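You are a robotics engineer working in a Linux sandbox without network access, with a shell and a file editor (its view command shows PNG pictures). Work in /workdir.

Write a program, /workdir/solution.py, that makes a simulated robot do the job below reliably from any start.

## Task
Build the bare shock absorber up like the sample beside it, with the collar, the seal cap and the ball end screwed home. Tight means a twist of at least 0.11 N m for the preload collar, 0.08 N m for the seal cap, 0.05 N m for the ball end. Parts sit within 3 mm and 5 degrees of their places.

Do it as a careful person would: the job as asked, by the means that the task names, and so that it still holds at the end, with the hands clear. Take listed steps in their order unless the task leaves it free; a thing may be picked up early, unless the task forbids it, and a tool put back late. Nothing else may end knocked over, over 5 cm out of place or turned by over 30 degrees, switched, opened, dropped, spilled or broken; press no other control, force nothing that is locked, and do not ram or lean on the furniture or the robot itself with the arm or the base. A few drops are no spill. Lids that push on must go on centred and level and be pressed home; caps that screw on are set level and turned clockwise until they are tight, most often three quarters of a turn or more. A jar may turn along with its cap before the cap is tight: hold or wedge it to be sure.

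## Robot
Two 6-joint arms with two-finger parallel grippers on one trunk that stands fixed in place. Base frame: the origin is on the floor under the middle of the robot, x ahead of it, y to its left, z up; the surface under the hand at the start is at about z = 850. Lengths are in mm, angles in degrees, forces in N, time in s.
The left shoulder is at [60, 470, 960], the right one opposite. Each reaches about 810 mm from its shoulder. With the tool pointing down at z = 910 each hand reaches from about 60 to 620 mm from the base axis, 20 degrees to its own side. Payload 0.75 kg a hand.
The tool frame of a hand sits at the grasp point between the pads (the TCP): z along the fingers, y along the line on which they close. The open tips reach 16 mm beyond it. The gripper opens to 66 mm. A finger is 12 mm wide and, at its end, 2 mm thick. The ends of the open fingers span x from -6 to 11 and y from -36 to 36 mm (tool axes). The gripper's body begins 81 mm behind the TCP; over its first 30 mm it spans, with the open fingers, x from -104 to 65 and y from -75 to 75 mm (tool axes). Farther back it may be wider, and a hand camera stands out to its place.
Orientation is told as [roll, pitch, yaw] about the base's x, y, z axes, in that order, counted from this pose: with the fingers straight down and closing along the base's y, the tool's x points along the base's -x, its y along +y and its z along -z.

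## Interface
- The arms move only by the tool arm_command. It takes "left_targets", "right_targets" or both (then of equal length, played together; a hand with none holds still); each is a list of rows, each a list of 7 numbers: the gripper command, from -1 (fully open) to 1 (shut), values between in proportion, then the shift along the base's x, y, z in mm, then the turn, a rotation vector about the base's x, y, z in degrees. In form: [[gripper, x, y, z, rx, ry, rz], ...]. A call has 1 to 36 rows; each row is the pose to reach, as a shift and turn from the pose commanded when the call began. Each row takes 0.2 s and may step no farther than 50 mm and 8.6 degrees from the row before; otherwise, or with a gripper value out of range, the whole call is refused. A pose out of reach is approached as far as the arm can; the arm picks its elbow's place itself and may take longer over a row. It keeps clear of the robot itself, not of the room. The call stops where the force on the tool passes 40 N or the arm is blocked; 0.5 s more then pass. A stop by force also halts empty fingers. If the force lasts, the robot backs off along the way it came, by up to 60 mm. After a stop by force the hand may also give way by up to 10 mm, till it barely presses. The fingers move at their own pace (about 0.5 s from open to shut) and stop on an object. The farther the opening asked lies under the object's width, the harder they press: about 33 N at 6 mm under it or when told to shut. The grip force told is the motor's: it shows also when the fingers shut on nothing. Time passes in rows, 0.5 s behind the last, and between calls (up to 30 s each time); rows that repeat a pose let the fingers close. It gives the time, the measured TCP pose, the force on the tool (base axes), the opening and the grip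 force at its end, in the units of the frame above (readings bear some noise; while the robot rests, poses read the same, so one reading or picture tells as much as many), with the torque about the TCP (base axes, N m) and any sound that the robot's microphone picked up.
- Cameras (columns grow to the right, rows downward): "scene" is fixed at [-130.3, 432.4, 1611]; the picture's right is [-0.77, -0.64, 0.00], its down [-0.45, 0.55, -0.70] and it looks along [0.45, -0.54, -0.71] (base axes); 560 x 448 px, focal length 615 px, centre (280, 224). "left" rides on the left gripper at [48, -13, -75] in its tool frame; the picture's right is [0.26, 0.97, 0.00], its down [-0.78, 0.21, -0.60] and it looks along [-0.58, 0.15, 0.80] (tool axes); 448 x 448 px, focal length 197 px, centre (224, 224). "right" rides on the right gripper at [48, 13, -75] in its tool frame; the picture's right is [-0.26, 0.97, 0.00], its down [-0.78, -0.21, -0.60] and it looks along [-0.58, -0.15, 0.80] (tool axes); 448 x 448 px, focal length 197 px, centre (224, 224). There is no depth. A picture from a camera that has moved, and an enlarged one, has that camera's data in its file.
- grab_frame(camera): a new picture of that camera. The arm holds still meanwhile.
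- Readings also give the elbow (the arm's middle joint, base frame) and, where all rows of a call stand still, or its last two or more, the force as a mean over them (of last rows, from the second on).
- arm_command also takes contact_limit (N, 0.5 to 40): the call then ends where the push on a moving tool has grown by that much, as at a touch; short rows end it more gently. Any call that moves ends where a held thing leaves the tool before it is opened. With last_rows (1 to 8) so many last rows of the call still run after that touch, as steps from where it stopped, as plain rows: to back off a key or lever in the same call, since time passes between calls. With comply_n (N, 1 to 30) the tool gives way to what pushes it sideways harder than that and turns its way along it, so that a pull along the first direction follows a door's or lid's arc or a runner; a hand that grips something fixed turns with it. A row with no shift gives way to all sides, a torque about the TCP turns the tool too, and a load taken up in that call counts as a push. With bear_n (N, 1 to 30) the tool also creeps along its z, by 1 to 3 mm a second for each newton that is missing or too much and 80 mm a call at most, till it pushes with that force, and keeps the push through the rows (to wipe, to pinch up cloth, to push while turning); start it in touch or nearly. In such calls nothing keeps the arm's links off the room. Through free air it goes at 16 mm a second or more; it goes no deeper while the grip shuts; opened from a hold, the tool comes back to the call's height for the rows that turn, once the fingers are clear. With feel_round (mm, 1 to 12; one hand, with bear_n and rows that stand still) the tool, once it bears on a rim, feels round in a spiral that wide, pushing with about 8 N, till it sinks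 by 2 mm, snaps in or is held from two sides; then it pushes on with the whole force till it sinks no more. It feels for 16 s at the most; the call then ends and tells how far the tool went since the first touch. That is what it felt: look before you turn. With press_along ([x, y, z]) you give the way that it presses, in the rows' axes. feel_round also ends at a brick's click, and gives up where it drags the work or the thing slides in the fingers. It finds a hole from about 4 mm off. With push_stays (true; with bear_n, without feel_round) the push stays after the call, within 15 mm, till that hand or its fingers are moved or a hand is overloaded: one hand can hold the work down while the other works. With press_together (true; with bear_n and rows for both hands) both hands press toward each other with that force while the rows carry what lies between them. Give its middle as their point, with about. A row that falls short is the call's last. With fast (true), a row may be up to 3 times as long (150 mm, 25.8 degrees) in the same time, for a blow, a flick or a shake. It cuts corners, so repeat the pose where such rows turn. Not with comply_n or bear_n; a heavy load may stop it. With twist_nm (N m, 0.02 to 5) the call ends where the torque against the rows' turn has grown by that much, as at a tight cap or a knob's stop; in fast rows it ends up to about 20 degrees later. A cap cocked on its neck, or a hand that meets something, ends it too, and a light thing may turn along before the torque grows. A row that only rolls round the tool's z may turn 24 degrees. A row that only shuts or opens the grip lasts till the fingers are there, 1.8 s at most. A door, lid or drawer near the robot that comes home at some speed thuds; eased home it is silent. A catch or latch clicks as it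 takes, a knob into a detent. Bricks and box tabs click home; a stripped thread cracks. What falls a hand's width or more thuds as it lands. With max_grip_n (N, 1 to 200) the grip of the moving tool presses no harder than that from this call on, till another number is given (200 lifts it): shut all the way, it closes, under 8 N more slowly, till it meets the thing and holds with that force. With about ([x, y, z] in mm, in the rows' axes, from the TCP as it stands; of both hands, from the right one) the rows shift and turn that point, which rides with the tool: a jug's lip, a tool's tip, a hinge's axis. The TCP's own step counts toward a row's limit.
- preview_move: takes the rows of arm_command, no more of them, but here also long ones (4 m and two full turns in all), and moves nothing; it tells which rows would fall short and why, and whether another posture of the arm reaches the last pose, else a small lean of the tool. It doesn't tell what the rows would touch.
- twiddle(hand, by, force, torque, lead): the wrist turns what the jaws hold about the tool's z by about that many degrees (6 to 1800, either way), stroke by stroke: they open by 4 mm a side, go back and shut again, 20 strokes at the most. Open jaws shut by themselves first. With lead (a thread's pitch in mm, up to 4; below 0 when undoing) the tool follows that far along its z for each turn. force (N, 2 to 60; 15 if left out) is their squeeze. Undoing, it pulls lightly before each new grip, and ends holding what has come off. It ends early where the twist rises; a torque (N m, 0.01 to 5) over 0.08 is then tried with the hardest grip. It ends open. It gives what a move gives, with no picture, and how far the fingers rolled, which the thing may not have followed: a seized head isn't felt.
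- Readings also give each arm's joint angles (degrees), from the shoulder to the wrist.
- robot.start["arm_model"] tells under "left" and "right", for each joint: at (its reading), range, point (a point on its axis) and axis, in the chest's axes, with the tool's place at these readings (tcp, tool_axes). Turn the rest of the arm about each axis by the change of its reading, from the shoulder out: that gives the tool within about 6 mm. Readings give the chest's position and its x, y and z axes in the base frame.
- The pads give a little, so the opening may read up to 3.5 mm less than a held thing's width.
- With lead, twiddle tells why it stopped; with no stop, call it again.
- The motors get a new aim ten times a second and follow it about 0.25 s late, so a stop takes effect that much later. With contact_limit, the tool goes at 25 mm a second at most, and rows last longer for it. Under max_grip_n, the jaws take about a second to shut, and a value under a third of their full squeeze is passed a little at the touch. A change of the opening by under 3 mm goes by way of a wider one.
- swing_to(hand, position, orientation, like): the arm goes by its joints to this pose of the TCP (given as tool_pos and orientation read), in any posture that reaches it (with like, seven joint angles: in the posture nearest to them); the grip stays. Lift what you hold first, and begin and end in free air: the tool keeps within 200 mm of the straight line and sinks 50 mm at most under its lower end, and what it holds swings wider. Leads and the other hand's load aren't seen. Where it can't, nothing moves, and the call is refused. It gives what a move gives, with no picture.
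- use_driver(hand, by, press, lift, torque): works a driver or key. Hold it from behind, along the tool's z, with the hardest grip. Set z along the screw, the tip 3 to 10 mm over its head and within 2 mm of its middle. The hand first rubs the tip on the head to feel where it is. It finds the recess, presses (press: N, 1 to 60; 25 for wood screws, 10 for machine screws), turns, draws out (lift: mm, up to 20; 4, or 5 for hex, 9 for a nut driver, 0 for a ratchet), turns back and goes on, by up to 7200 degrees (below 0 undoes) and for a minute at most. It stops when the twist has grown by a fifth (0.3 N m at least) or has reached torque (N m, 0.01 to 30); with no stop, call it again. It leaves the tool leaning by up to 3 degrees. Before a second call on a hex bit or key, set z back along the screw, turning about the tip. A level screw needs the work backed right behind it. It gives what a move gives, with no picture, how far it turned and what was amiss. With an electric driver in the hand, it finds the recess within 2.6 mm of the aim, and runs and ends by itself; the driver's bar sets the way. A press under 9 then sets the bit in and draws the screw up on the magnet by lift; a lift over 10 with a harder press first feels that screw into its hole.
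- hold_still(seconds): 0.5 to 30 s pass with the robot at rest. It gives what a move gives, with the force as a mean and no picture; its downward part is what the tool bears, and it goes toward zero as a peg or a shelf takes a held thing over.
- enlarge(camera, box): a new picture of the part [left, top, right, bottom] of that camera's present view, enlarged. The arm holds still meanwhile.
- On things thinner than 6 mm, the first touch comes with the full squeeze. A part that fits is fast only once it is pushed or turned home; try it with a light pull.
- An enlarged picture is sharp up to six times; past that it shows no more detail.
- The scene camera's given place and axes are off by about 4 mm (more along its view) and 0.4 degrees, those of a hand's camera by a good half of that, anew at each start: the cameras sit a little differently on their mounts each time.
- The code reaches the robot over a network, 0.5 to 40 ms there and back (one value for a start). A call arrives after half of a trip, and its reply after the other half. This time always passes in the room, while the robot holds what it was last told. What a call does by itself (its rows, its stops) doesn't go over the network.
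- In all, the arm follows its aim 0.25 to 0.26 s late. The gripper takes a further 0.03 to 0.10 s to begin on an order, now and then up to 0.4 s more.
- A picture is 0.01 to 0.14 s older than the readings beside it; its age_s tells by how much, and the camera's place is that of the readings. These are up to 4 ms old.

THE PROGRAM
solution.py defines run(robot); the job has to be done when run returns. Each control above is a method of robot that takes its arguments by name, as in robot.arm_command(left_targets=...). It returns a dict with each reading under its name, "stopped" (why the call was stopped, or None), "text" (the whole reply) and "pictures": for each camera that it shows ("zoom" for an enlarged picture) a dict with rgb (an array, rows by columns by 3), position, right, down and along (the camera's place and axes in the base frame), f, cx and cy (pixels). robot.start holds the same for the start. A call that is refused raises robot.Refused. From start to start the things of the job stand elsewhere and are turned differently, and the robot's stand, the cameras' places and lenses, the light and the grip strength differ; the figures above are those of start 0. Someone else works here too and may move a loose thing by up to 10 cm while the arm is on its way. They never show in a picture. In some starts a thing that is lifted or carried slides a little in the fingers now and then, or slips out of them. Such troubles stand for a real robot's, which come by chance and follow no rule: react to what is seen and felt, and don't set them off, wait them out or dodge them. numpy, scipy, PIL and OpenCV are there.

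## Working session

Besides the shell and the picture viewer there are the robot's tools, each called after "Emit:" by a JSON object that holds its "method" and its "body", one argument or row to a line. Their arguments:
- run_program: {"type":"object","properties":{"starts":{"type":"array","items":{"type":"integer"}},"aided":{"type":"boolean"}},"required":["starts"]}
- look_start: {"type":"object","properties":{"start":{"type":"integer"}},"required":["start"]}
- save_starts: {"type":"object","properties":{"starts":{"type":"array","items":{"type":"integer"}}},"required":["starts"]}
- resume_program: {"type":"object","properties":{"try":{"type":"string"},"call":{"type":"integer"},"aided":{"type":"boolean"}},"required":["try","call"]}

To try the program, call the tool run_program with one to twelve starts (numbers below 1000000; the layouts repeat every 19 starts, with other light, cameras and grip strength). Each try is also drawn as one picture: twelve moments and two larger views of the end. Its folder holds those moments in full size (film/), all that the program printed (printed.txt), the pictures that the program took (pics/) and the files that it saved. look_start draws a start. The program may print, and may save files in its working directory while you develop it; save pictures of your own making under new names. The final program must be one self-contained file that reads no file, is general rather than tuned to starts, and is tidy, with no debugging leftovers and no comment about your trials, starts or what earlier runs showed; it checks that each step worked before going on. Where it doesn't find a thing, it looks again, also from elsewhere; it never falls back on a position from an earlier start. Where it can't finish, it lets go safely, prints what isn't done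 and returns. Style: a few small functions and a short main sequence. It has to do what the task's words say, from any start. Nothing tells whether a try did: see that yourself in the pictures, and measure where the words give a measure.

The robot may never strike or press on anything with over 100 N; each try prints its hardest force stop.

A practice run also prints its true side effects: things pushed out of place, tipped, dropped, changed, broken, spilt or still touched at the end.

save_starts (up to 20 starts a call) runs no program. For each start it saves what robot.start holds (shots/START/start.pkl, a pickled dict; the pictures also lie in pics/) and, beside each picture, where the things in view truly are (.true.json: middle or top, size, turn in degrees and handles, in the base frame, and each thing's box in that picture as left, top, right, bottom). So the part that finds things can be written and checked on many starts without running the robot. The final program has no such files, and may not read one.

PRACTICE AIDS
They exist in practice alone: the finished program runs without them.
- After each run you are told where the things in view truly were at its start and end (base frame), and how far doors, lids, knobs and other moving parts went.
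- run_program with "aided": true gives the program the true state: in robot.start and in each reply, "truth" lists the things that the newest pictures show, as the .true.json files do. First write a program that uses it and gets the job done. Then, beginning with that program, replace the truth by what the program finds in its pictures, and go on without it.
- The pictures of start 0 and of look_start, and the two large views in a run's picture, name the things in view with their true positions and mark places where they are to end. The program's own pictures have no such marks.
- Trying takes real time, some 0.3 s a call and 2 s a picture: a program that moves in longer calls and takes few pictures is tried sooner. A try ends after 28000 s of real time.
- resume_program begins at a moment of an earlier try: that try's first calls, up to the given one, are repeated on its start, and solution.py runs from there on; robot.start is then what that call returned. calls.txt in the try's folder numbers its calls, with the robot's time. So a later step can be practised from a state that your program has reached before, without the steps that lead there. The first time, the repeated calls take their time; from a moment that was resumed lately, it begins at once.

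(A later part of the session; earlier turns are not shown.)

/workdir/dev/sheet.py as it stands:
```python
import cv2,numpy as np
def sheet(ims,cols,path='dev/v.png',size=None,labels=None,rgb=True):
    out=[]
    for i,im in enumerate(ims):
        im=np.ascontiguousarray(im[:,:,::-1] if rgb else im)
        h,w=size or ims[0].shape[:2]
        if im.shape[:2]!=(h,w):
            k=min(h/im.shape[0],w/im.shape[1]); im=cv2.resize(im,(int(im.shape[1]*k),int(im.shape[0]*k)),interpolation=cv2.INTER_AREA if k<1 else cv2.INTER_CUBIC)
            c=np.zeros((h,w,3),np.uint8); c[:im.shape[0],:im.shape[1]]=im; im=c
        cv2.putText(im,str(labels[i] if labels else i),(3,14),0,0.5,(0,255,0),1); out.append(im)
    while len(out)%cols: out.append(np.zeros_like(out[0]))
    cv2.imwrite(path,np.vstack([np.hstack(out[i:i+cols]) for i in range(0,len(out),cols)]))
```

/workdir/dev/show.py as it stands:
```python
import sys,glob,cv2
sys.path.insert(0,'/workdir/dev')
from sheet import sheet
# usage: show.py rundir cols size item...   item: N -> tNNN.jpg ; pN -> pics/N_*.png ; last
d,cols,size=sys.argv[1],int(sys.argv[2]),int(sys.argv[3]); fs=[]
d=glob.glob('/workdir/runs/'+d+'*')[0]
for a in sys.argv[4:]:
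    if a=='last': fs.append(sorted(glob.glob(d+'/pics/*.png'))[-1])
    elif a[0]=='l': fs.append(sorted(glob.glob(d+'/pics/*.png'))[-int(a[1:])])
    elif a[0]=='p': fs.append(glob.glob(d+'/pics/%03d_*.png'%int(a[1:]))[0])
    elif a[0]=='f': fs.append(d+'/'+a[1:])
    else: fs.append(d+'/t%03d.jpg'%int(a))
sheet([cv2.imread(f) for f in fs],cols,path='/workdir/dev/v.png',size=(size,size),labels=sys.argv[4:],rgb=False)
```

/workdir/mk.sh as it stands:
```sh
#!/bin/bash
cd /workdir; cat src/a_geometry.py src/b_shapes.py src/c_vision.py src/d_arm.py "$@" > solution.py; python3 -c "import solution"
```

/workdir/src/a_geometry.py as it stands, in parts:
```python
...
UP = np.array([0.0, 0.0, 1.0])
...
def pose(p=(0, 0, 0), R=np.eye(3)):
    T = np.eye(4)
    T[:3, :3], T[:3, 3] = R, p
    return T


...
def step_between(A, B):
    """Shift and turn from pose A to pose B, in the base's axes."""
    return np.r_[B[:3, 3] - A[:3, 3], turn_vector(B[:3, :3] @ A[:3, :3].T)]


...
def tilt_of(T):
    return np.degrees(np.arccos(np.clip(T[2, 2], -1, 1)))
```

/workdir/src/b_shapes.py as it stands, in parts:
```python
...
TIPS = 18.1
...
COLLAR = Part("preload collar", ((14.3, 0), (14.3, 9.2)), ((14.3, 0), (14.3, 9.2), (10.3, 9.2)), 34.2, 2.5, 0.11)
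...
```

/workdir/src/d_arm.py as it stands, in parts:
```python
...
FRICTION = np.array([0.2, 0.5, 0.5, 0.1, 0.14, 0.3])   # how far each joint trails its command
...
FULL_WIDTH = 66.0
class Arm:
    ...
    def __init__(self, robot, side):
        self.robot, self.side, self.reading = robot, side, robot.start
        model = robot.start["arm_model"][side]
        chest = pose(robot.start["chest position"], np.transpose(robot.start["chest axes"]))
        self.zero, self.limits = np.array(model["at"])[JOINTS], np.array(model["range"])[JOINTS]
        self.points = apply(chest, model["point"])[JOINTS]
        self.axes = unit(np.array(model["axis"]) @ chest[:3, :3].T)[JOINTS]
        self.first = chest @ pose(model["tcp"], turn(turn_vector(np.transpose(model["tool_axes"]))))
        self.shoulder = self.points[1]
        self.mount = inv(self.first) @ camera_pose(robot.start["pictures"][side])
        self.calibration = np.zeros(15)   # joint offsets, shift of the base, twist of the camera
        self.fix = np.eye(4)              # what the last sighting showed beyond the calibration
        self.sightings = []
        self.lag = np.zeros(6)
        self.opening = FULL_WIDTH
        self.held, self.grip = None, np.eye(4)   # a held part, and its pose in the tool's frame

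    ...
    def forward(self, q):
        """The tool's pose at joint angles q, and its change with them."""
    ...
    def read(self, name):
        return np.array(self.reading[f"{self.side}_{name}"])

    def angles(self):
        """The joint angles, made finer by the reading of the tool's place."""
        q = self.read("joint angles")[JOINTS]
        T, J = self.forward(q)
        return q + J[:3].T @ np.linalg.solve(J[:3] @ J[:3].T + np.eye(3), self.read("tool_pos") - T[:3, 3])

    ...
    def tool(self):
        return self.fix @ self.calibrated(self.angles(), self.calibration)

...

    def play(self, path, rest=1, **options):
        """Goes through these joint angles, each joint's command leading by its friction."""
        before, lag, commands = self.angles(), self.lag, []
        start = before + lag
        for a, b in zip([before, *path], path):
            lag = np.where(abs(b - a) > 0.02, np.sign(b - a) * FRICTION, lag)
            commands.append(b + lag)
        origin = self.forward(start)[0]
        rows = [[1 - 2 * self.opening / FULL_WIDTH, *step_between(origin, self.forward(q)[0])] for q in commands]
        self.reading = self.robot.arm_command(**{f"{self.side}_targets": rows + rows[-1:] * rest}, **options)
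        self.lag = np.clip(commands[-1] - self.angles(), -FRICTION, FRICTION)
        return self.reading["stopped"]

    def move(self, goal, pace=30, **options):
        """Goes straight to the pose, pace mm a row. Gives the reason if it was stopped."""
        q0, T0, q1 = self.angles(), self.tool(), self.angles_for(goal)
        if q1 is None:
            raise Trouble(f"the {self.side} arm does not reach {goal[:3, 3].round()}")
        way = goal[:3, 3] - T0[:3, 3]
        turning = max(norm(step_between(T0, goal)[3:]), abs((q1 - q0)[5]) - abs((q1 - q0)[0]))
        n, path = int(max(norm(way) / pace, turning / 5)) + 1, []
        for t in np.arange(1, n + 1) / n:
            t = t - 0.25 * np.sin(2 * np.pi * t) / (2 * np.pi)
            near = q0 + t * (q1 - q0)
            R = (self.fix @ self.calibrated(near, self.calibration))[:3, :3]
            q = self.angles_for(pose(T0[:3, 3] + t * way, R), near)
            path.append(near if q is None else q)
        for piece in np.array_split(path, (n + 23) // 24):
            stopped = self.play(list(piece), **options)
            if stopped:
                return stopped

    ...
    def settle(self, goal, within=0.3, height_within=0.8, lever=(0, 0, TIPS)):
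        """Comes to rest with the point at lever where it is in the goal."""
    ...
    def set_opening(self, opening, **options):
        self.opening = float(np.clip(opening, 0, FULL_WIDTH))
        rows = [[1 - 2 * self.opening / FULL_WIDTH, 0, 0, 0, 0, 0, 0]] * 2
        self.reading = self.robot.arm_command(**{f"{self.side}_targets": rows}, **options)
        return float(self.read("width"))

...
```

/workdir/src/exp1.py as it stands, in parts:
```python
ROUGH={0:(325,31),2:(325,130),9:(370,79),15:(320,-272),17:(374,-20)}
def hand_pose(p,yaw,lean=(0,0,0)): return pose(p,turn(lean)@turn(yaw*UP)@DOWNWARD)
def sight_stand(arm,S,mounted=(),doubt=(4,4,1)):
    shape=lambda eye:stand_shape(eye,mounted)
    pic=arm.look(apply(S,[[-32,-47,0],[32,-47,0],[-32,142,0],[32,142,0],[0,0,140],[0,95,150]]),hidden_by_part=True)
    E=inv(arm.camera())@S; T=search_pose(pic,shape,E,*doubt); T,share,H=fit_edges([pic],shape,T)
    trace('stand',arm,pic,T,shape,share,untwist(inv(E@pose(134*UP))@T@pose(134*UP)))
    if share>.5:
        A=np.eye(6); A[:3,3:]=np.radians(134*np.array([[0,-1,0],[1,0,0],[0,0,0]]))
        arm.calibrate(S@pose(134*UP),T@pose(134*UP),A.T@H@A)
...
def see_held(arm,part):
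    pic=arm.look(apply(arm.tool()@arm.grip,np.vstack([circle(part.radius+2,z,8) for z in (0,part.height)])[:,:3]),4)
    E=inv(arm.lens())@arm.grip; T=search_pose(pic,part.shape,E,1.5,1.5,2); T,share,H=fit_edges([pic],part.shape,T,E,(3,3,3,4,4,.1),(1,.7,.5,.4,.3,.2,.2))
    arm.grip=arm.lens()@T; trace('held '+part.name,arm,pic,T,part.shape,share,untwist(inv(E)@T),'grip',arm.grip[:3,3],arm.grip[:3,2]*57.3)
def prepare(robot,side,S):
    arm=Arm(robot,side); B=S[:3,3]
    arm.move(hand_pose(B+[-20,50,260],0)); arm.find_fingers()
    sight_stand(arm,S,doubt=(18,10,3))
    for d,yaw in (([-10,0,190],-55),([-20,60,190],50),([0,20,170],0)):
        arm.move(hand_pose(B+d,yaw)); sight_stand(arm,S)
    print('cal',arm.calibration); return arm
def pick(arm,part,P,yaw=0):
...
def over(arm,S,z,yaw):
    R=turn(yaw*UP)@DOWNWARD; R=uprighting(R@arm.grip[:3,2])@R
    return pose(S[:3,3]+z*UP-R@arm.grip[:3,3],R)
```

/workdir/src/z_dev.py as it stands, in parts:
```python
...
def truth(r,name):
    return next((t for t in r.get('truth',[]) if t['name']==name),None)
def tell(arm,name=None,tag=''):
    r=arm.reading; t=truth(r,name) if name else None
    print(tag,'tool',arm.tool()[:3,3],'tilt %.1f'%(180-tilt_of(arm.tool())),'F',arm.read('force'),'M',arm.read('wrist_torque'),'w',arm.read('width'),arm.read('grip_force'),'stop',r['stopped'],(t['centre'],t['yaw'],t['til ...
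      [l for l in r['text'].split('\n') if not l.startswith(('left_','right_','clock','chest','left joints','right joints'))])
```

View /workdir/dev/v.png

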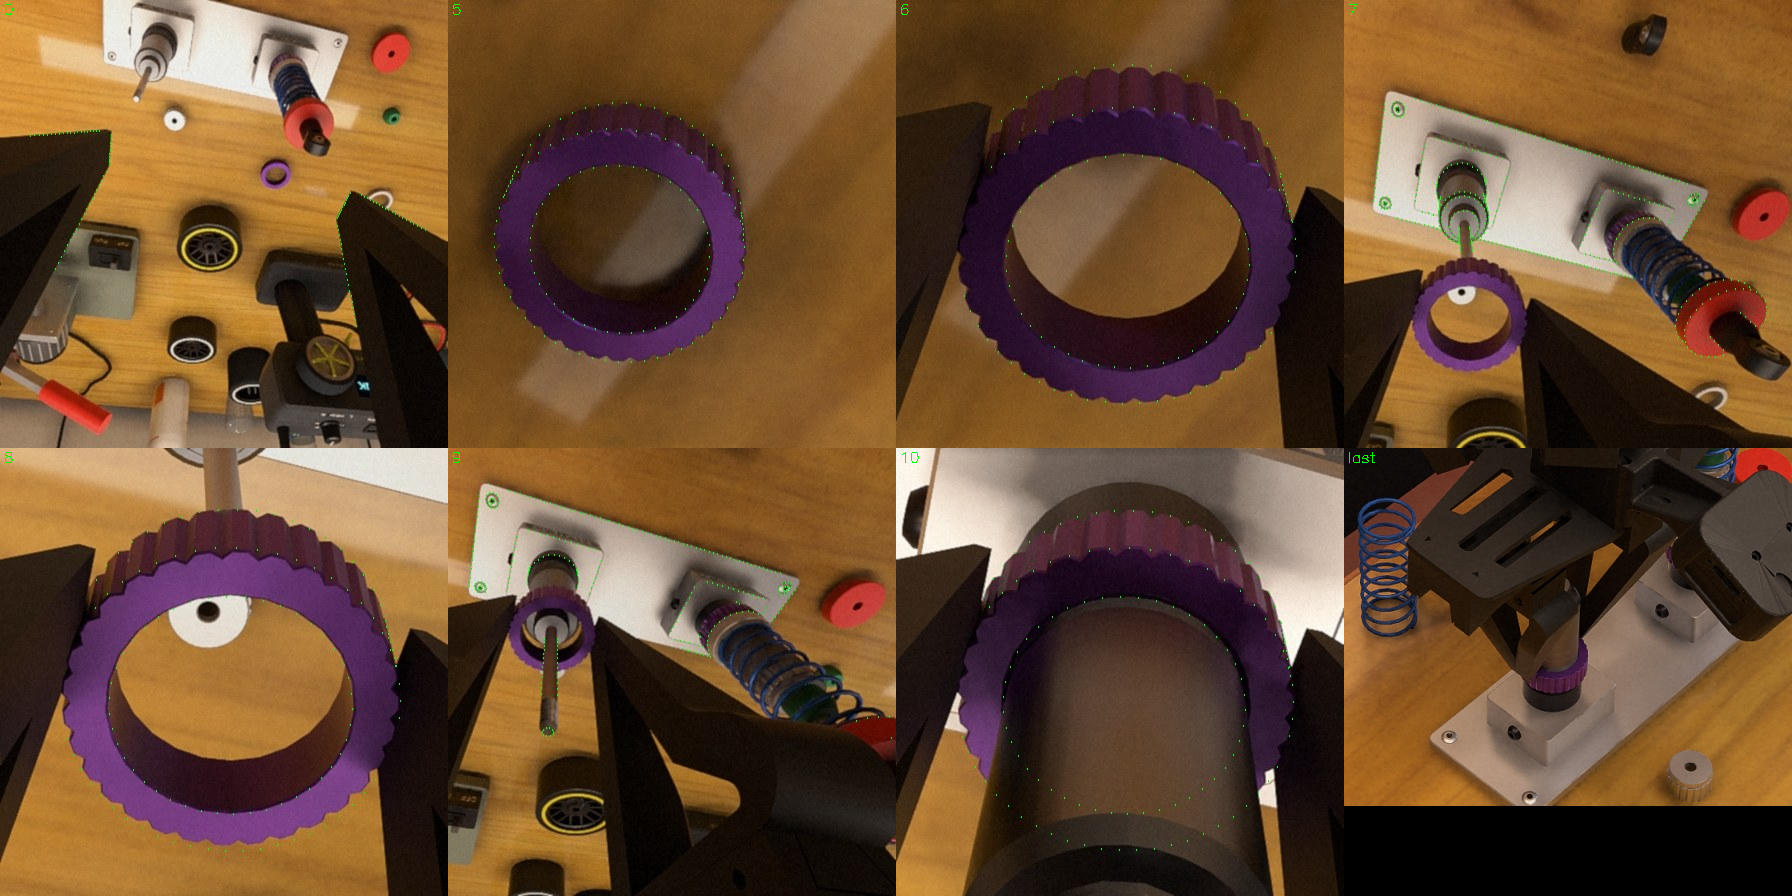

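```bash
cd /workdir && cat > src/run.py <<'E'
def say(arm,r,name,tag):
    arm.reading=r; tell(arm,name,tag)
def run(robot):
    S=pose([*ROUGH[9],850]); arm=prepare(robot,'left',S); part=COLLAR
    pick(arm,part,pose([*truth(robot.start,part.name)['centre'][:2],850]),-70)
    arm.move(over(arm,S,150,0)); sight_stand(arm,S); see_held(arm,part)
    arm.move(over(arm,S,110,0),10); arm.move(over(arm,S,86,0),5); print(arm.settle(over(arm,S,83,0)))
    arm.move(over(arm,S,50,0),4)
    for z in (44,42,40,38,36,34):
        arm.move(over(arm,S,z,0),2); tell(arm,part.name,f'z{z} {(arm.tool()@arm.grip)[:3,3]-S[:3,3]}')
    for k in range(6):
        say(arm,robot.twiddle(hand='left',by=360,force=15,torque=0.14,lead=1.0),part.name,'twiddle'); print(arm.read('joint angles'))
        if k==0: print(arm.reading['text'])
        robot.enlarge(camera='scene',box=[280,285,340,345])
E
./mk.sh src/z_dev.py src/exp1.py src/run.py
```

```text
(no output)
```

Emit:
{"method": "run_program", "body": {
  "starts": [9],
  "aided": true
}}

```text
start 9: the program ran to its end; ended at 423 s after 59 calls; force stops 0; side effects: none; picture: runs/008_start9/film.png
truly, at the start (base frame, mm): bump stop middle [397.0, 284.0, 855.0], turned -76.0 degrees; spacer ring middle [484.0, 315.0, 854.0], turned 92.0 degrees; shock spring middle [283.0, 75.0, 882.0], turned 12.0 degrees; spring cup middle [349.0, 255.0, 856.0], turned 106.0 degrees; preload collar middle [475.0, 200.0, 854.0], turned -85.0 degrees; seal cap middle [438.0, 96.0, 856.0], turned -163.0 degrees; ball end middle [296.0, 145.0, 864.0], turned 4.0 degrees; transmitter power switch middle [607.0, 317.0, 1042.0], slid to 0.0 (shut 0.0, open 8.0); steering wheel middle [566.0, 256.0, 1002.0], turned to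 0.0 degrees (shut 0.0, open 35.0); steering trim knob middle [607.0, 268.0, 1043.0], turned to -0.0 degrees (shut -90.0, open 90.0); throttle trigger middle [610.0, 309.0, 951.0], turned to -0.0 degrees (shut 0.0, open 24.0); radio transmitter middle [610.0, 282.0, 966.0], turned -90.0 degrees; charging lead plug middle [565.0, 577.0, 853.0], turned 0.0 degrees; red charging lead middle [623.0, 485.0, 853.0]; black charging lead middle [626.0, 492.0, 854.0]; yellow-ringed spare front wheel middle [560.0, 150.0, 867.0], turned -90.0 degrees
truly, at the end (base frame, mm): bump stop middle [397.0, 284.0, 855.0], turned -76.0 degrees; spacer ring middle [484.0, 315.0, 854.0], turned 92.0 degrees; shock spring middle [283.0, 75.0, 882.0], turned 12.0 degrees; spring cup middle [349.0, 255.0, 856.0], turned 106.0 degrees; preload collar middle [375.0, 80.0, 890.0], turned 84.0 degrees; seal cap middle [438.0, 96.0, 856.0], turned -163.0 degrees; yellow-ringed spare front wheel middle [560.0, 150.0, 867.0], turned -90.0 degrees; steering wheel middle [566.0, 256.0, 1002.0], turned to 0.0 degrees (shut 0.0, open 35.0); truer arbor middle [633.0, -20.0, 920.0], turned to -0.0 degrees (shut 0.0, open 360.0); truing lever middle [626.0, 3.0, 1005.0], turned to -0.0 degrees (shut 0.0, open 28.0); tyre truer middle [650.0, -20.0, 910.0], turned -90.0 degrees; radio transmitter middle [610.0, 282.0, 966.0], turned -90.0 degrees; steering trim knob middle [607.0, 268.0, 1043.0], turned to -0.0 degrees (shut -90.0, open 90.0); throttle trigger middle [610.0, 309.0, 951.0], turned to -0.0 degrees (shut 0.0, open 24.0); transmitter power switch middle [607.0, 317.0, 1042.0], slid to 0.0 (shut 0.0, open 8.0); white-ringed spare front wheel middle [750.0, 160.0, 867.0], turned -90.0 degrees
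truly, parts that move: transmitter power switch slides from 0 (shut) to 8 (open) mm: 0 at the start, 0 to 0 on the way, 0 at the end; steering wheel turns from 0 (shut) to 35 (open) degrees: 0 at the start, 0 to 0 on the way, 0 at the end; steering trim knob turns from -90 (shut) to 90 (open) degrees: -0 at the start, -0 to -0 on the way, -0 at the end; throttle trigger turns from 0 (shut) to 24 (open) degrees: -0 at the start, -0 to -0 on the way, -0 at the end; truing lever turns from 0 (shut) to 28 (open) degrees: -0 at the start, -0 to -0 on the way, -0 at the end; truer arbor turns from 0 (shut) to 360 (open) degrees: -0 at the start, -0 to -0 on the way, -0 at the end; truer switch slides from 0 (shut) to 12 (open) mm: 0 at the start, 0 to 0 on the way, 0 at the end
 tilt 2.0 F [ 4.4 -4.  13. ] M [ 0.02 -0.21 -0.1 ] w 28.0 23.1 stop None ([375.0, 80.0, 894.0], -16.0, 6) []
z34 [ 0.28 -0.44 39.35] tool [370.4   79.   909.16] tilt 2.0 F [-7.   5.8 13.8] M [-0.65 -1.21 -0.01] w 28.0 23.1 stop None ([375.0, 80.0, 894.0], -16.0, 6) []
twiddle tool [370.28  78.42 913.42] tilt 2.7 F [ 1.5 -1.7  0.5] M [0.02 0.08 0.09] w 65.9 0.0 stop None ([375.0, 80.0, 891.0], -165.0, 0) ['fingers rolled: 141.0', 'strokes: 4']
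[  48.2   33.8    0.    68.4    6.    81.8 -174.2]
clock: 130.9
left_tool_pos: [375.2, 86.8, 914.1]
left_orientation: [5.4, -4.7, 138.5]
left_force: [1.5, -1.7, 0.5]
left_mean force: [0.92, -1.1, 0.53]
left_wrist_torque: [0.02, 0.08, 0.09]
left_width: 65.9
left_grip_force: 0.0
left_joint angles: [48.2, 33.8, 0.0, 68.4, 6.0, 81.8, -174.2]
left_elbow: [204.0, 309.1, 1175.9]
right_tool_pos: [300.6, -469.9, 1156.4]
right_orientation: [0.1, 1.0, -0.2]
right_force: [0.0, -0.7, 0.4]
right_mean force: [0.02, -0.09, -0.09]
right_wrist_torque: [0.0, 0.0, 0.02]
right_width: 65.9
right_grip_force: 0.0
right_joint angles: [0.0, -18.9, 0.0, 90.9, 0.1, 109.1, 0.2]
right_elbow: [18.8, -470.0, 1262.9]
chest position: [-0.0, 0.0, 960.0]
chest axes: [[1.0, 0.0, 0.0], [0.0, 1.0, 0.0], [0.0, 0.0, 1.0]]
fingers rolled: 141.0
strokes: 4
twiddle tool [368.61  77.18 909.27] tilt 2.6 F [ 3.9 -3.7  1.1] M [ 0.11 -0.01  0.07] w 65.7 0.1 stop None ([375.0, 80.0, 891.0], 133.0, 0) ['fingers rolled: 54.0', 'strokes: 3']
[  48.7   34.1    0.    68.7    5.4   81.3 -173.3]
twiddle tool [366.06  74.87 910.9 ] tilt 2.9 F [-3.   3.3  0.4] M [ 0.   -0.1   0.08] w 65.9 0.1 stop None ([375.0, 80.0, 891.0], 133.0, 0) ['fingers rolled: 3.0', 'strokes: 3']
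[  49.3   34.4    0.    67.9    4.7   82.3 -174.8]
twiddle tool [367.75  77.99 909.33] tilt 3.1 F [-0.2  0.8 -0.3] M [ 0.   -0.08  0.07] w 65.7 0.1 stop None ([375.0, 80.0, 891.0], 97.0, 0) ['fingers rolled: 34.0', 'strokes: 3']
[  49.3   34.2    0.    68.5    3.9   82.  -154.2]
twiddle tool [370.49  77.67 912.29] tilt 2.0 F [ 2.  -2.5  0.5] M [ 0.06  0.06 -0.08] w 65.9 0.1 stop the twist at the wrist rose to the torque asked for ([375.0, 80.0, 891.0], 82.0, 0) ['fingers rolled: 13.0', 'strokes: 2', 'stopped: the twist at the wrist rose to the torque asked for']
[49.  33.7  0.  68.8  4.1 81.2 13.1]
twiddle tool [370.08  77.75 910.39] tilt 1.9 F [ 1.2 -0.8  0. ] M [0.01 0.06 0.08] w 42.4 0.1 stop None ([375.0, 80.0, 890.0], 84.0, 0) ['fingers rolled: 360.0', 'strokes: 4']
[49.  33.7  0.  69.3  4.1 80.6 15.3]
```

```bash
cd /workdir && sed -n 10,22p runs/008_start9/printed.txt; tail -12 runs/008_start9/calls.txt; python3 dev/show.py 008 3 448 l6 l5 l4 l3 l2 l1
```

```text
shut tool [469.19 198.17 871.39] tilt 0.1 F [ 6.2 -4.9 -0.4] M [0.09 0.06 0.01] w 28.0 22.8 stop None ([475.0, 200.0, 855.0], -85.0, 0) []
[6] t=32 held preload collar l share 0.45 [ 0.63 -0.19 -0.88  0.33 -1.31 -0.  ] grip [-0.43 -0.02 20.42] [  1.2   -0.28 -57.29]
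lifted tool [470.37 197.68 899.04] tilt 0.2 F [ 0.1  0.5 -4.4] M [-0.02 -0.05  0.02] w 28.0 23.1 stop None ([475.0, 199.0, 882.0], -85.0, 0) []
[7] t=38 stand l share 0.85 [-0.06  0.14  0.27 -0.   -0.01  0.09]
[8] t=38 held preload collar l share 0.44 [ 0.01  0.02  0.6   0.77 -0.82 -0.  ] grip [-0.43 -0.   19.82] [  2.03  -1.05 -57.25]
[ 0.5  -0.01  0.35]
z44 [ 0.3  -0.67 44.75] tool [370.41  78.83 914.56] tilt 2.1 F [ 0.4 -1.7  4.4] M [ 0.02  0.   -0.1 ] w 28.0 23.2 stop None ([375.0, 80.0, 899.0], -16.0, 6) []
z42 [ 0.1  -0.55 42.21] tool [370.39  78.89 912.02] tilt 2.4 F [-4.5  2.5  2.3] M [ 0.   -0.15  0.04] w 28.0 23.0 stop None ([375.0, 80.0, 897.0], -16.0, 7) []
z40 [ 0.19 -0.57 40.01] tool [370.47  78.88 909.83] tilt 2.4 F [ 3.3 -2.6  7.7] M [ 0.05 -0.1   0.06] w 28.0 23.0 stop None ([375.0, 80.0, 895.0], -16.0, 7) []
z38 [ 0.2  -0.59 39.91] tool [370.47  78.87 909.73] tilt 2.4 F [ 4.3 -2.8 11.3] M [ 0.   -0.22  0.06] w 28.0 23.4 stop None ([375.0, 80.0, 895.0], -16.0, 7) []
z36 [ 0.3  -0.48 39.37] tool [370.38  78.99 909.18] tilt 2.0 F [ 4.4 -4.  13. ] M [ 0.02 -0.21 -0.1 ] w 28.0 23.1 stop None ([375.0, 80.0, 894.0], -16.0, 6) []
z34 [ 0.28 -0.44 39.35] tool [370.4   79.   909.16] tilt 2.0 F [-7.   5.8 13.8] M [-0.65 -1.21 -0.01] w 28.0 23.1 stop None ([375.0, 80.0, 894.0], -16.0, 6) []
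twiddle tool [370.28  78.42 913.42] tilt 2.7 F [ 1.5 -1.7  0.5] M [0.02 0.08 0.09] w 65.9 0.0 stop None ([375.0, 80.0, 891.0], -165.0, 0) ['fingers rolled: 141.0', 'strokes: 4']
48 130.9 s twiddle
49 130.9 s enlarge
50 202.2 s twiddle
51 202.2 s enlarge
52 273.0 s twiddle
53 273.1 s enlarge
54 337.9 s twiddle
55 337.9 s enlarge
56 392.5 s twiddle
57 392.6 s enlarge
58 423.3 s twiddle
59 423.4 s enlarge
```

View /workdir/dev/v.png

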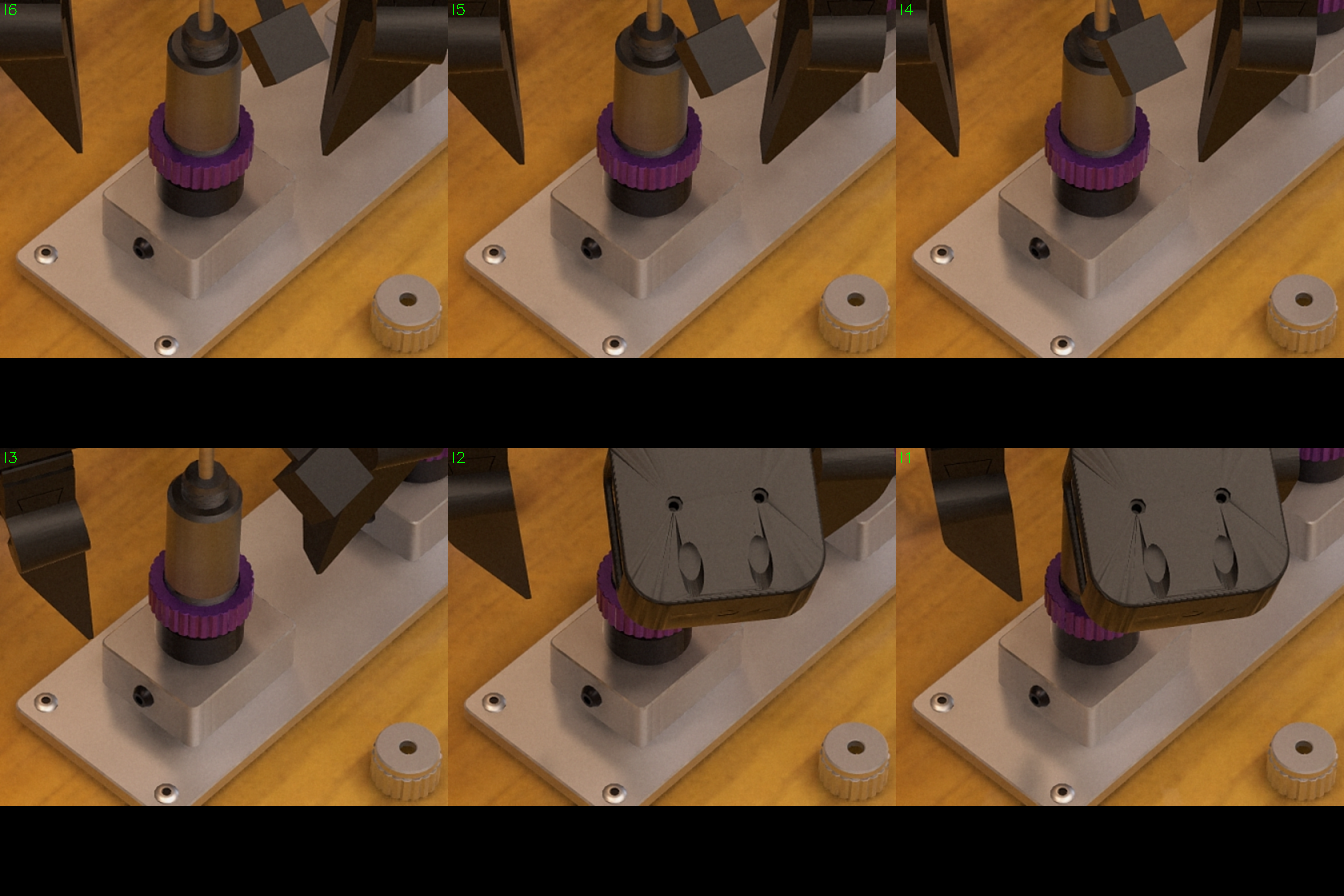

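```bash
cd /workdir && cat > src/run.py <<'E'
def say(arm,r,name,tag):
    arm.reading=r; tell(arm,name,tag)
def roll(arm,by,step=20,**o):
    q=arm.angles(); n=int(abs(by)/step)+1
    return arm.play([q+np.array([0,0,0,0,0,by*k/n]) for k in range(1,n+1)],**o)
def run(robot):
    S=pose([*ROUGH[9],850]); arm=prepare(robot,'left',S); part=COLLAR
    pick(arm,part,pose([*truth(robot.start,part.name)['centre'][:2],850]),-70)
    arm.move(over(arm,S,150,0)); sight_stand(arm,S); see_held(arm,part)
    arm.move(over(arm,S,110,0),10); arm.move(over(arm,S,86,0),5); print(arm.settle(over(arm,S,83,0)))
    arm.move(over(arm,S,50,0),4); arm.move(over(arm,S,41,0),2); tell(arm,part.name,'low')
    arm.set_opening(38); tell(arm,part.name,'open'); arm.held=None
    at=lambda tips,yaw:hand_pose(S[:3,3]+(tips+TIPS)*UP,yaw)
    arm.settle(at(44,0))
    for z in (42,40,38,36,34):
        arm.move(at(z,0),2); tell(arm,part.name,f'tips{z} {arm.tool()[2,3]-850-TIPS:.1f}')
    robot.enlarge(camera='scene',box=[270,245,350,325]); robot.grab_frame(camera='left')
    arm.move(at(50,0),4); arm.settle(at(50,0))
    for k in range(6):
        arm.move(at(44,40)); arm.settle(at(41.5,40)); arm.set_opening(0); tell(arm,part.name,'shut')
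        for j in range(2):
            roll(arm,-110,8,twist_nm=0.2); tell(arm,part.name,'turned')
        arm.set_opening(38)
        roll(arm,88-arm.angles()[5],8)
E
./mk.sh src/z_dev.py src/exp1.py src/run.py
```

```text
(no output)
```

Emit:
{"method": "run_program", "body": {
  "starts": [9],
  "aided": true
}}

```text
start 9: the program ran to its end; ended at 226 s after 158 calls; force stops 0; side effects: none; picture: runs/009_start9/film.png
truly, at the start (base frame, mm): bump stop middle [397.0, 284.0, 855.0], turned -76.0 degrees; spacer ring middle [484.0, 315.0, 854.0], turned 92.0 degrees; shock spring middle [283.0, 75.0, 882.0], turned 12.0 degrees; spring cup middle [349.0, 255.0, 856.0], turned 106.0 degrees; preload collar middle [475.0, 200.0, 854.0], turned -85.0 degrees; seal cap middle [438.0, 96.0, 856.0], turned -163.0 degrees; ball end middle [296.0, 145.0, 864.0], turned 4.0 degrees; transmitter power switch middle [607.0, 317.0, 1042.0], slid to 0.0 (shut 0.0, open 8.0); steering wheel middle [566.0, 256.0, 1002.0], turned to 0.0 degrees (shut 0.0, open 35.0); steering trim knob middle [607.0, 268.0, 1043.0], turned to -0.0 degrees (shut -90.0, open 90.0); throttle trigger middle [610.0, 309.0, 951.0], turned to -0.0 degrees (shut 0.0, open 24.0); radio transmitter middle [610.0, 282.0, 966.0], turned -90.0 degrees; charging lead plug middle [565.0, 577.0, 853.0], turned 0.0 degrees; red charging lead middle [623.0, 485.0, 853.0]; black charging lead middle [626.0, 492.0, 854.0]; yellow-ringed spare front wheel middle [560.0, 150.0, 867.0], turned -90.0 degrees
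truly, at the end (base frame, mm): bump stop middle [397.0, 284.0, 855.0], turned -76.0 degrees; spacer ring middle [484.0, 315.0, 854.0], turned 92.0 degrees; shock spring middle [283.0, 75.0, 882.0], turned 12.0 degrees; spring cup middle [349.0, 255.0, 856.0], turned 106.0 degrees; preload collar middle [375.0, 80.0, 889.0], turned 124.0 degrees; seal cap middle [438.0, 96.0, 856.0], turned -163.0 degrees; ball end middle [296.0, 145.0, 864.0], turned 4.0 degrees; yellow-ringed spare front wheel middle [560.0, 150.0, 867.0], turned -90.0 degrees; truer switch middle [594.0, 54.0, 890.0], slid to 0.0 (shut 0.0, open 12.0); steering wheel middle [566.0, 256.0, 1002.0], turned to 0.0 degrees (shut 0.0, open 35.0); truer arbor middle [633.0, -20.0, 920.0], turned to -0.0 degrees (shut 0.0, open 360.0); truing lever middle [626.0, 3.0, 1005.0], turned to -0.0 degrees (shut 0.0, open 28.0); tyre truer middle [650.0, -20.0, 910.0], turned -90.0 degrees; radio transmitter middle [610.0, 282.0, 966.0], turned -90.0 degrees; steering trim knob middle [607.0, 268.0, 1043.0], turned to -0.0 degrees (shut -90.0, open 90.0); transmitter power switch middle [607.0, 317.0, 1042.0], slid to 0.0 (shut 0.0, open 8.0)
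truly, parts that move: transmitter power switch slides from 0 (shut) to 8 (open) mm: 0 at the start, 0 to 0 on the way, 0 at the end; steering wheel turns from 0 (shut) to 35 (open) degrees: 0 at the start, 0 to 0 on the way, 0 at the end; steering trim knob turns from -90 (shut) to 90 (open) degrees: -0 at the start, -0 to -0 on the way, -0 at the end; throttle trigger turns from 0 (shut) to 24 (open) degrees: -0 at the start, -0 to -0 on the way, -0 at the end; truing lever turns from 0 (shut) to 28 (open) degrees: -0 at the start, -0 to -0 on the way, -0 at the end; truer arbor turns from 0 (shut) to 360 (open) degrees: -0 at the start, -0 to -0 on the way, -0 at the end; truer switch slides from 0 (shut) to 12 (open) mm: 0 at the start, 0 to 0 on the way, 0 at the end
rew by the amount asked; the commanded pose is now the measured one ([375.0, 80.0, 890.0], -158.0, 0) ['stopped in row 13 (left hand): the torque grew by the amount asked; the commanded pose is now the measured one']
turned tool [369.93  78.54 914.3 ] tilt 1.6 F [ 2.9 -3.6  1.8] M [ 0.03 -0.24 -0.46] w 20.3 23.4 stop stopped in row 3 (left hand): the torque grew by the amount asked; the commanded pose is now the measured one ([375.0, 80.0, 890.0], -158.0, 0) ['stopped in row 3 (left hand): the torque grew by the amount asked; the commanded pose is now the measured one']
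shut tool [370.34  78.67 911.94] tilt 0.1 F [ 0.6 -2.1  0.1] M [0.05 0.07 0.07] w 27.9 23.5 stop None ([375.0, 80.0, 890.0], -158.0, 0) []
turned tool [369.29  81.29 911.97] tilt 2.9 F [-4.4  4.  -0.6] M [0.02 0.   0.12] w 27.2 23.3 stop None ([375.0, 80.0, 890.0], 112.0, 0) []
turned tool [372.17  78.64 914.31] tilt 4.0 F [ 4.4 -1.7  3.7] M [-0.21  0.15 -0.32] w 20.4 23.2 stop stopped in row 13 (left hand): the torque grew by the amount asked; the commanded pose is now the measured one ([375.0, 80.0, 890.0], 24.0, 0) ['stopped in row 13 (left hand): the torque grew by the amount asked; the commanded pose is now the measured one']
shut tool [369.65  78.54 910.61] tilt 0.8 F [ 2.9 -2.7  0.1] M [-0.06 -0.03 -0.12] w 27.9 22.6 stop None ([375.0, 80.0, 890.0], 24.0, 0) []
turned tool [368.41  87.53 913.02] tilt 3.3 F [-7.7 10.9  1.5] M [ 0.31 -0.13  0.17] w 20.4 23.3 stop None ([375.0, 80.0, 890.0], -39.0, 0) []
turned tool [363.43  76.16 913.55] tilt 7.4 F [-7.5  5.2 -3.7] M [-0.45  0.    0.15] w 23.8 22.3 stop None ([375.0, 80.0, 889.0], 179.0, 0) []
shut tool [370.3   78.6  910.07] tilt 0.2 F [ 3.3 -4.   0. ] M [ 0.04  0.1  -0.08] w 27.9 23.2 stop None ([375.0, 80.0, 889.0], 179.0, 0) []
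turned tool [369.17  78.94 913.01] tilt 1.4 F [0.3 0.2 0. ] M [ 0.12 -0.26 -0.55] w 20.0 22.9 stop stopped in row 11 (left hand): the torque grew by the amount asked; the commanded pose is now the measured one ([375.0, 80.0, 889.0], 127.0, 0) ['stopped in row 11 (left hand): the torque grew by the amount asked; the commanded pose is now the measured one']
turned tool [369.08  79.14 913.  ] tilt 1.5 F [-1.2  1.6 -0.5] M [ 0.   -0.36 -0.38] w 20.3 23.1 stop stopped in row 3 (left hand): the torque grew by the amount asked; the commanded pose is now the measured one ([375.0, 80.0, 889.0], 124.0, 0) ['stopped in row 3 (left hand): the torque grew by the amount asked; the commanded pose is now the measured one']
```

```bash
cd /workdir; tail -n +14 runs/009_start9/printed.txt; python3 dev/show.py 009 2 600 l2 l1
```

```text
[8] t=45 held preload collar l share 0.43 [-0.01  0.02  0.58  0.71 -0.83  0.  ] grip [-0.02 -0.   19.7 ] [  1.61  -0.91 -57.27]
[-0.11  0.19  0.21]
low tool [369.87  78.64 908.66] tilt 1.7 F [ 2.2 -2.9  4.6] M [ 0.13 -0.04  0.06] w 28.0 23.4 stop None ([375.0, 80.0, 892.0], -15.0, 0) []
open tool [367.75  81.13 907.25] tilt 2.0 F [-0.4 -0.4  4.2] M [ 0.01 -0.17  0.  ] w 37.9 0.1 stop None ([375.0, 80.0, 892.0], -15.0, 0) []
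tips42 42.4 tool [369.08  80.2  910.51] tilt 0.3 F [ 2.9 -2.4  1.2] M [ 0.05  0.07 -0.04] w 37.9 0.0 stop None ([375.0, 80.0, 892.0], -15.0, 0) []
tips40 41.5 tool [369.55  79.88 909.63] tilt 0.1 F [-0.8  2.2  0.8] M [ 0.04  0.04 -0.07] w 37.9 0.1 stop None ([375.0, 80.0, 892.0], -15.0, 0) []
tips38 39.2 tool [370.5   78.85 907.34] tilt 0.1 F [ 0.9 -0.5  4.5] M [ 0.08 -0.02 -0.03] w 37.9 0.1 stop None ([375.0, 80.0, 892.0], -15.0, 0) []
tips36 39.2 tool [370.77  78.42 907.28] tilt 0.4 F [ 1.6 -2.8 10.3] M [-0.12 -0.27 -0.06] w 37.9 0.1 stop None ([375.0, 80.0, 892.0], -15.0, 0) []
tips34 38.2 tool [370.59  77.56 906.34] tilt 1.1 F [ 1.5 -1.9 13.3] M [ 0.02 -0.24 -0.02] w 37.9 0.1 stop None ([375.0, 80.0, 892.0], -15.0, 0) []
shut tool [370.49  78.69 907.61] tilt 0.4 F [ 2.5 -3.5 -0.2] M [0.06 0.07 0.08] w 27.4 23.0 stop None ([375.0, 80.0, 892.0], -15.0, 0) []
turned tool [369.97  78.33 908.04] tilt 1.7 F [-4.5  4.8 -0.4] M [-0.17 -0.29  0.12] w 27.3 23.1 stop None ([375.0, 80.0, 891.0], -127.0, 0) []
turned tool [369.61  78.   909.64] tilt 3.3 F [-9.2  6.3  0.1] M [-0.4  -1.54  0.18] w 27.3 22.5 stop None ([375.0, 80.0, 891.0], 120.0, 0) []
shut tool [370.07  78.72 909.49] tilt 0.7 F [ 5.  -6.   0.1] M [0.09 0.17 0.01] w 27.9 23.0 stop None ([375.0, 80.0, 891.0], 121.0, 0) []
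turned tool [369.76  79.7  910.33] tilt 1.7 F [-2.6  0.6 -2.2] M [-0.13 -0.04  0.12] w 27.2 22.7 stop None ([375.0, 80.0, 891.0], 18.0, 0) []
turned tool [371.34  78.25 911.48] tilt 3.1 F [-1.8 -0.4 -1.7] M [-0.06 -0.61  0.2 ] w 27.2 23.3 stop None ([375.0, 80.0, 890.0], -90.0, 0) []
shut tool [370.37  79.13 910.81] tilt 0.3 F [-2.8  2.9 -3. ] M [-0.2  -0.01 -0.08] w 27.7 23.2 stop None ([375.0, 80.0, 890.0], -89.0, 0) []
turned tool [369.54  78.84 914.49] tilt 1.7 F [ 4.4 -4.1  3.9] M [ 0.11 -0.23 -0.58] w 20.3 22.9 stop stopped in row 13 (left hand): the torque grew by the amount asked; the commanded pose is now the measured one ([375.0, 80.0, 890.0], -158.0, 0) ['stopped in row 13 (left hand): the torque grew by the amount asked; the commanded pose is now the measured one']
turned tool [369.93  78.54 914.3 ] tilt 1.6 F [ 2.9 -3.6  1.8] M [ 0.03 -0.24 -0.46] w 20.3 23.4 stop stopped in row 3 (left hand): the torque grew by the amount asked; the commanded pose is now the measured one ([375.0, 80.0, 890.0], -158.0, 0) ['stopped in row 3 (left hand): the torque grew by the amount asked; the commanded pose is now the measured one']
shut tool [370.34  78.67 911.94] tilt 0.1 F [ 0.6 -2.1  0.1] M [0.05 0.07 0.07] w 27.9 23.5 stop None ([375.0, 80.0, 890.0], -158.0, 0) []
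turned tool [369.29  81.29 911.97] tilt 2.9 F [-4.4  4.  -0.6] M [0.02 0.   0.12] w 27.2 23.3 stop None ([375.0, 80.0, 890.0], 112.0, 0) []
turned tool [372.17  78.64 914.31] tilt 4.0 F [ 4.4 -1.7  3.7] M [-0.21  0.15 -0.32] w 20.4 23.2 stop stopped in row 13 (left hand): the torque grew by the amount asked; the commanded pose is now the measured one ([375.0, 80.0, 890.0], 24.0, 0) ['stopped in row 13 (left hand): the torque grew by the amount asked; the commanded pose is now the measured one']
shut tool [369.65  78.54 910.61] tilt 0.8 F [ 2.9 -2.7  0.1] M [-0.06 -0.03 -0.12] w 27.9 22.6 stop None ([375.0, 80.0, 890.0], 24.0, 0) []
turned tool [368.41  87.53 913.02] tilt 3.3 F [-7.7 10.9  1.5] M [ 0.31 -0.13  0.17] w 20.4 23.3 stop None ([375.0, 80.0, 890.0], -39.0, 0) []
turned tool [363.43  76.16 913.55] tilt 7.4 F [-7.5  5.2 -3.7] M [-0.45  0.    0.15] w 23.8 22.3 stop None ([375.0, 80.0, 889.0], 179.0, 0) []
shut tool [370.3   78.6  910.07] tilt 0.2 F [ 3.3 -4.   0. ] M [ 0.04  0.1  -0.08] w 27.9 23.2 stop None ([375.0, 80.0, 889.0], 179.0, 0) []
turned tool [369.17  78.94 913.01] tilt 1.4 F [0.3 0.2 0. ] M [ 0.12 -0.26 -0.55] w 20.0 22.9 stop stopped in row 11 (left hand): the torque grew by the amount asked; the commanded pose is now the measured one ([375.0, 80.0, 889.0], 127.0, 0) ['stopped in row 11 (left hand): the torque grew by the amount asked; the commanded pose is now the measured one']
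turned tool [369.08  79.14 913.  ] tilt 1.5 F [-1.2  1.6 -0.5] M [ 0.   -0.36 -0.38] w 20.3 23.1 stop stopped in row 3 (left hand): the torque grew by the amount asked; the commanded pose is now the measured one ([375.0, 80.0, 889.0], 124.0, 0) ['stopped in row 3 (left hand): the torque grew by the amount asked; the commanded pose is now the measured one']
```

View /workdir/dev/v.png

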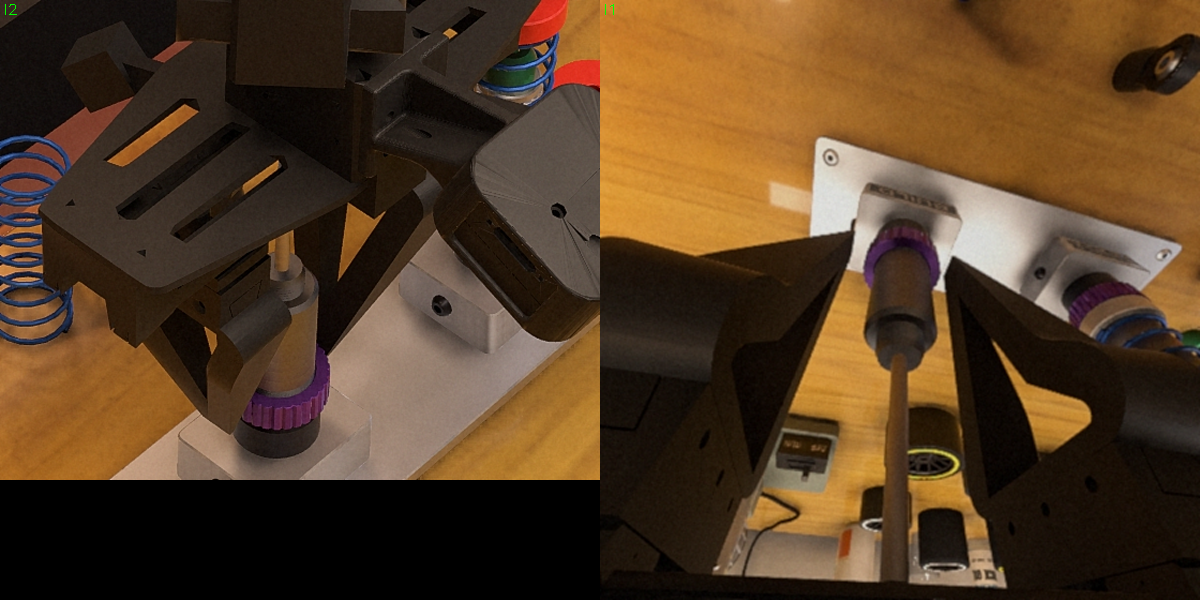

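```bash
cd /workdir
python3 - <<'E'
import re
s=open('src/d_arm.py').read()
a=s.index('    def play('); b=s.index('    def move(')
s=s[:a]+'''    def play(self, path, rest=1, pressing=False, **options):
        """Goes through these joint angles, each joint's command leading by its sag and friction."""
        before, commands = self.angles(), []
        lag = np.clip(self.command - self.sag - before, -FRICTION, FRICTION)
        for a, b in zip([before, *path], path):
            lag = np.where(abs(b - a) > 0.02, np.sign(b - a) * FRICTION, lag)
            commands.append(b + self.sag + lag)
        origin = self.forward(self.command)[0]
        rows = [[1 - 2 * self.opening / FULL_WIDTH, *step_between(origin, self.forward(q)[0])] for q in commands]
        self.reading = self.robot.arm_command(**{f"{self.side}_targets": rows + rows[-1:] * rest}, **options)
        self.command, lag = commands[-1], commands[-1] - self.sag - self.angles()
        log(self, before, path[-1], pressing)
        if self.reading["stopped"] or abs(lag).max() > 8:
            self.command = self.angles()
            return self.reading["stopped"] or "it fell short"
        if not pressing:
            self.sag = self.sag + lag - np.clip(lag, -FRICTION, FRICTION)

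'''+s[b:]
s=s.replace("        self.lag = np.zeros(6)\n","        self.command, self.sag = self.angles(), np.zeros(6)\n")
open('src/d_arm.py','w').write(s)
s=open('src/z_dev.py').read()
s=s[:s.index('def tell')]+'''LOG=[]
def log(arm,before,want,pressing):
    LOG.append(dict(side=arm.side,before=before,want=want,command=arm.command,q=arm.angles(),sag=arm.sag,pressing=pressing,held=arm.held and arm.held.name,F=arm.read('force'),M=arm.read('wrist_torque')))
    pickle.dump(LOG,open('log.pkl','wb'))
def tell(arm,name=None,tag=''):
    r=arm.reading; t=truth(r,name) if name else None
    print(tag,'tips',(arm.tool()@[0,0,TIPS,1])[:3]-ORIGIN,'tilt %.1f'%(180-tilt_of(arm.tool())),'F',arm.read('force').round(),'Mz',arm.read('wrist_torque')[2],'lag6 %.1f'%(arm.command-arm.angles())[5],'w',arm.read('width'),arm.read('grip_force'),(t['centre'],t['yaw'],t['tilt']) if t else '',
      *[l for l in r['text'].split('\\n') if not l.startswith(('left_','right_','clock','chest','left joints','right joints'))])
ORIGIN=np.zeros(3)
'''
open('src/z_dev.py','w').write(s)
E
cat > src/run.py <<'E'
def roll(arm,by,step=22,**o):
    q=arm.angles(); c=arm.command.copy(); n=int(abs(by)/step)+1; origin=arm.forward(c)[0]
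    cs=[c+np.array([0,0,0,0,0,by*k/n]) for k in range(1,n+1)]
    rows=[[1-2*arm.opening/66,*step_between(origin,arm.forward(x)[0])] for x in cs]
    arm.reading=arm.robot.arm_command(left_targets=rows+rows[-1:],**o); arm.command=cs[-1]
def run(robot):
    S=pose([*ROUGH[9],850]); ORIGIN[:]=S[:3,3]; arm=prepare(robot,'left',S); part=COLLAR
    pick(arm,part,pose([*truth(robot.start,part.name)['centre'][:2],850]),-70)
    arm.move(over(arm,S,150,0)); sight_stand(arm,S); see_held(arm,part)
    arm.move(over(arm,S,110,0),10); arm.move(over(arm,S,86,0),5); print(arm.settle(over(arm,S,83,0)))
    arm.move(over(arm,S,50,0),4); arm.move(over(arm,S,41,0),2); tell(arm,part.name,'low')
    arm.set_opening(38); tell(arm,part.name,'open'); arm.held=None
    at=lambda tips,yaw:hand_pose(S[:3,3]+(tips+TIPS)*UP,yaw)
    roll(arm,40)
    for k,g in enumerate((10,10,10,10,10,10,15,200)):
        arm.settle(at(40.2,40),.5,.6); arm.set_opening(0,max_grip_n=g); tell(arm,part.name,'shut')
        roll(arm,-220 if k<6 else -40); tell(arm,part.name,'turned')
        arm.set_opening(38)
        roll(arm,220 if k<6 else 40)
E
./mk.sh src/z_dev.py src/exp1.py src/run.py
```

```text
(no output)
```

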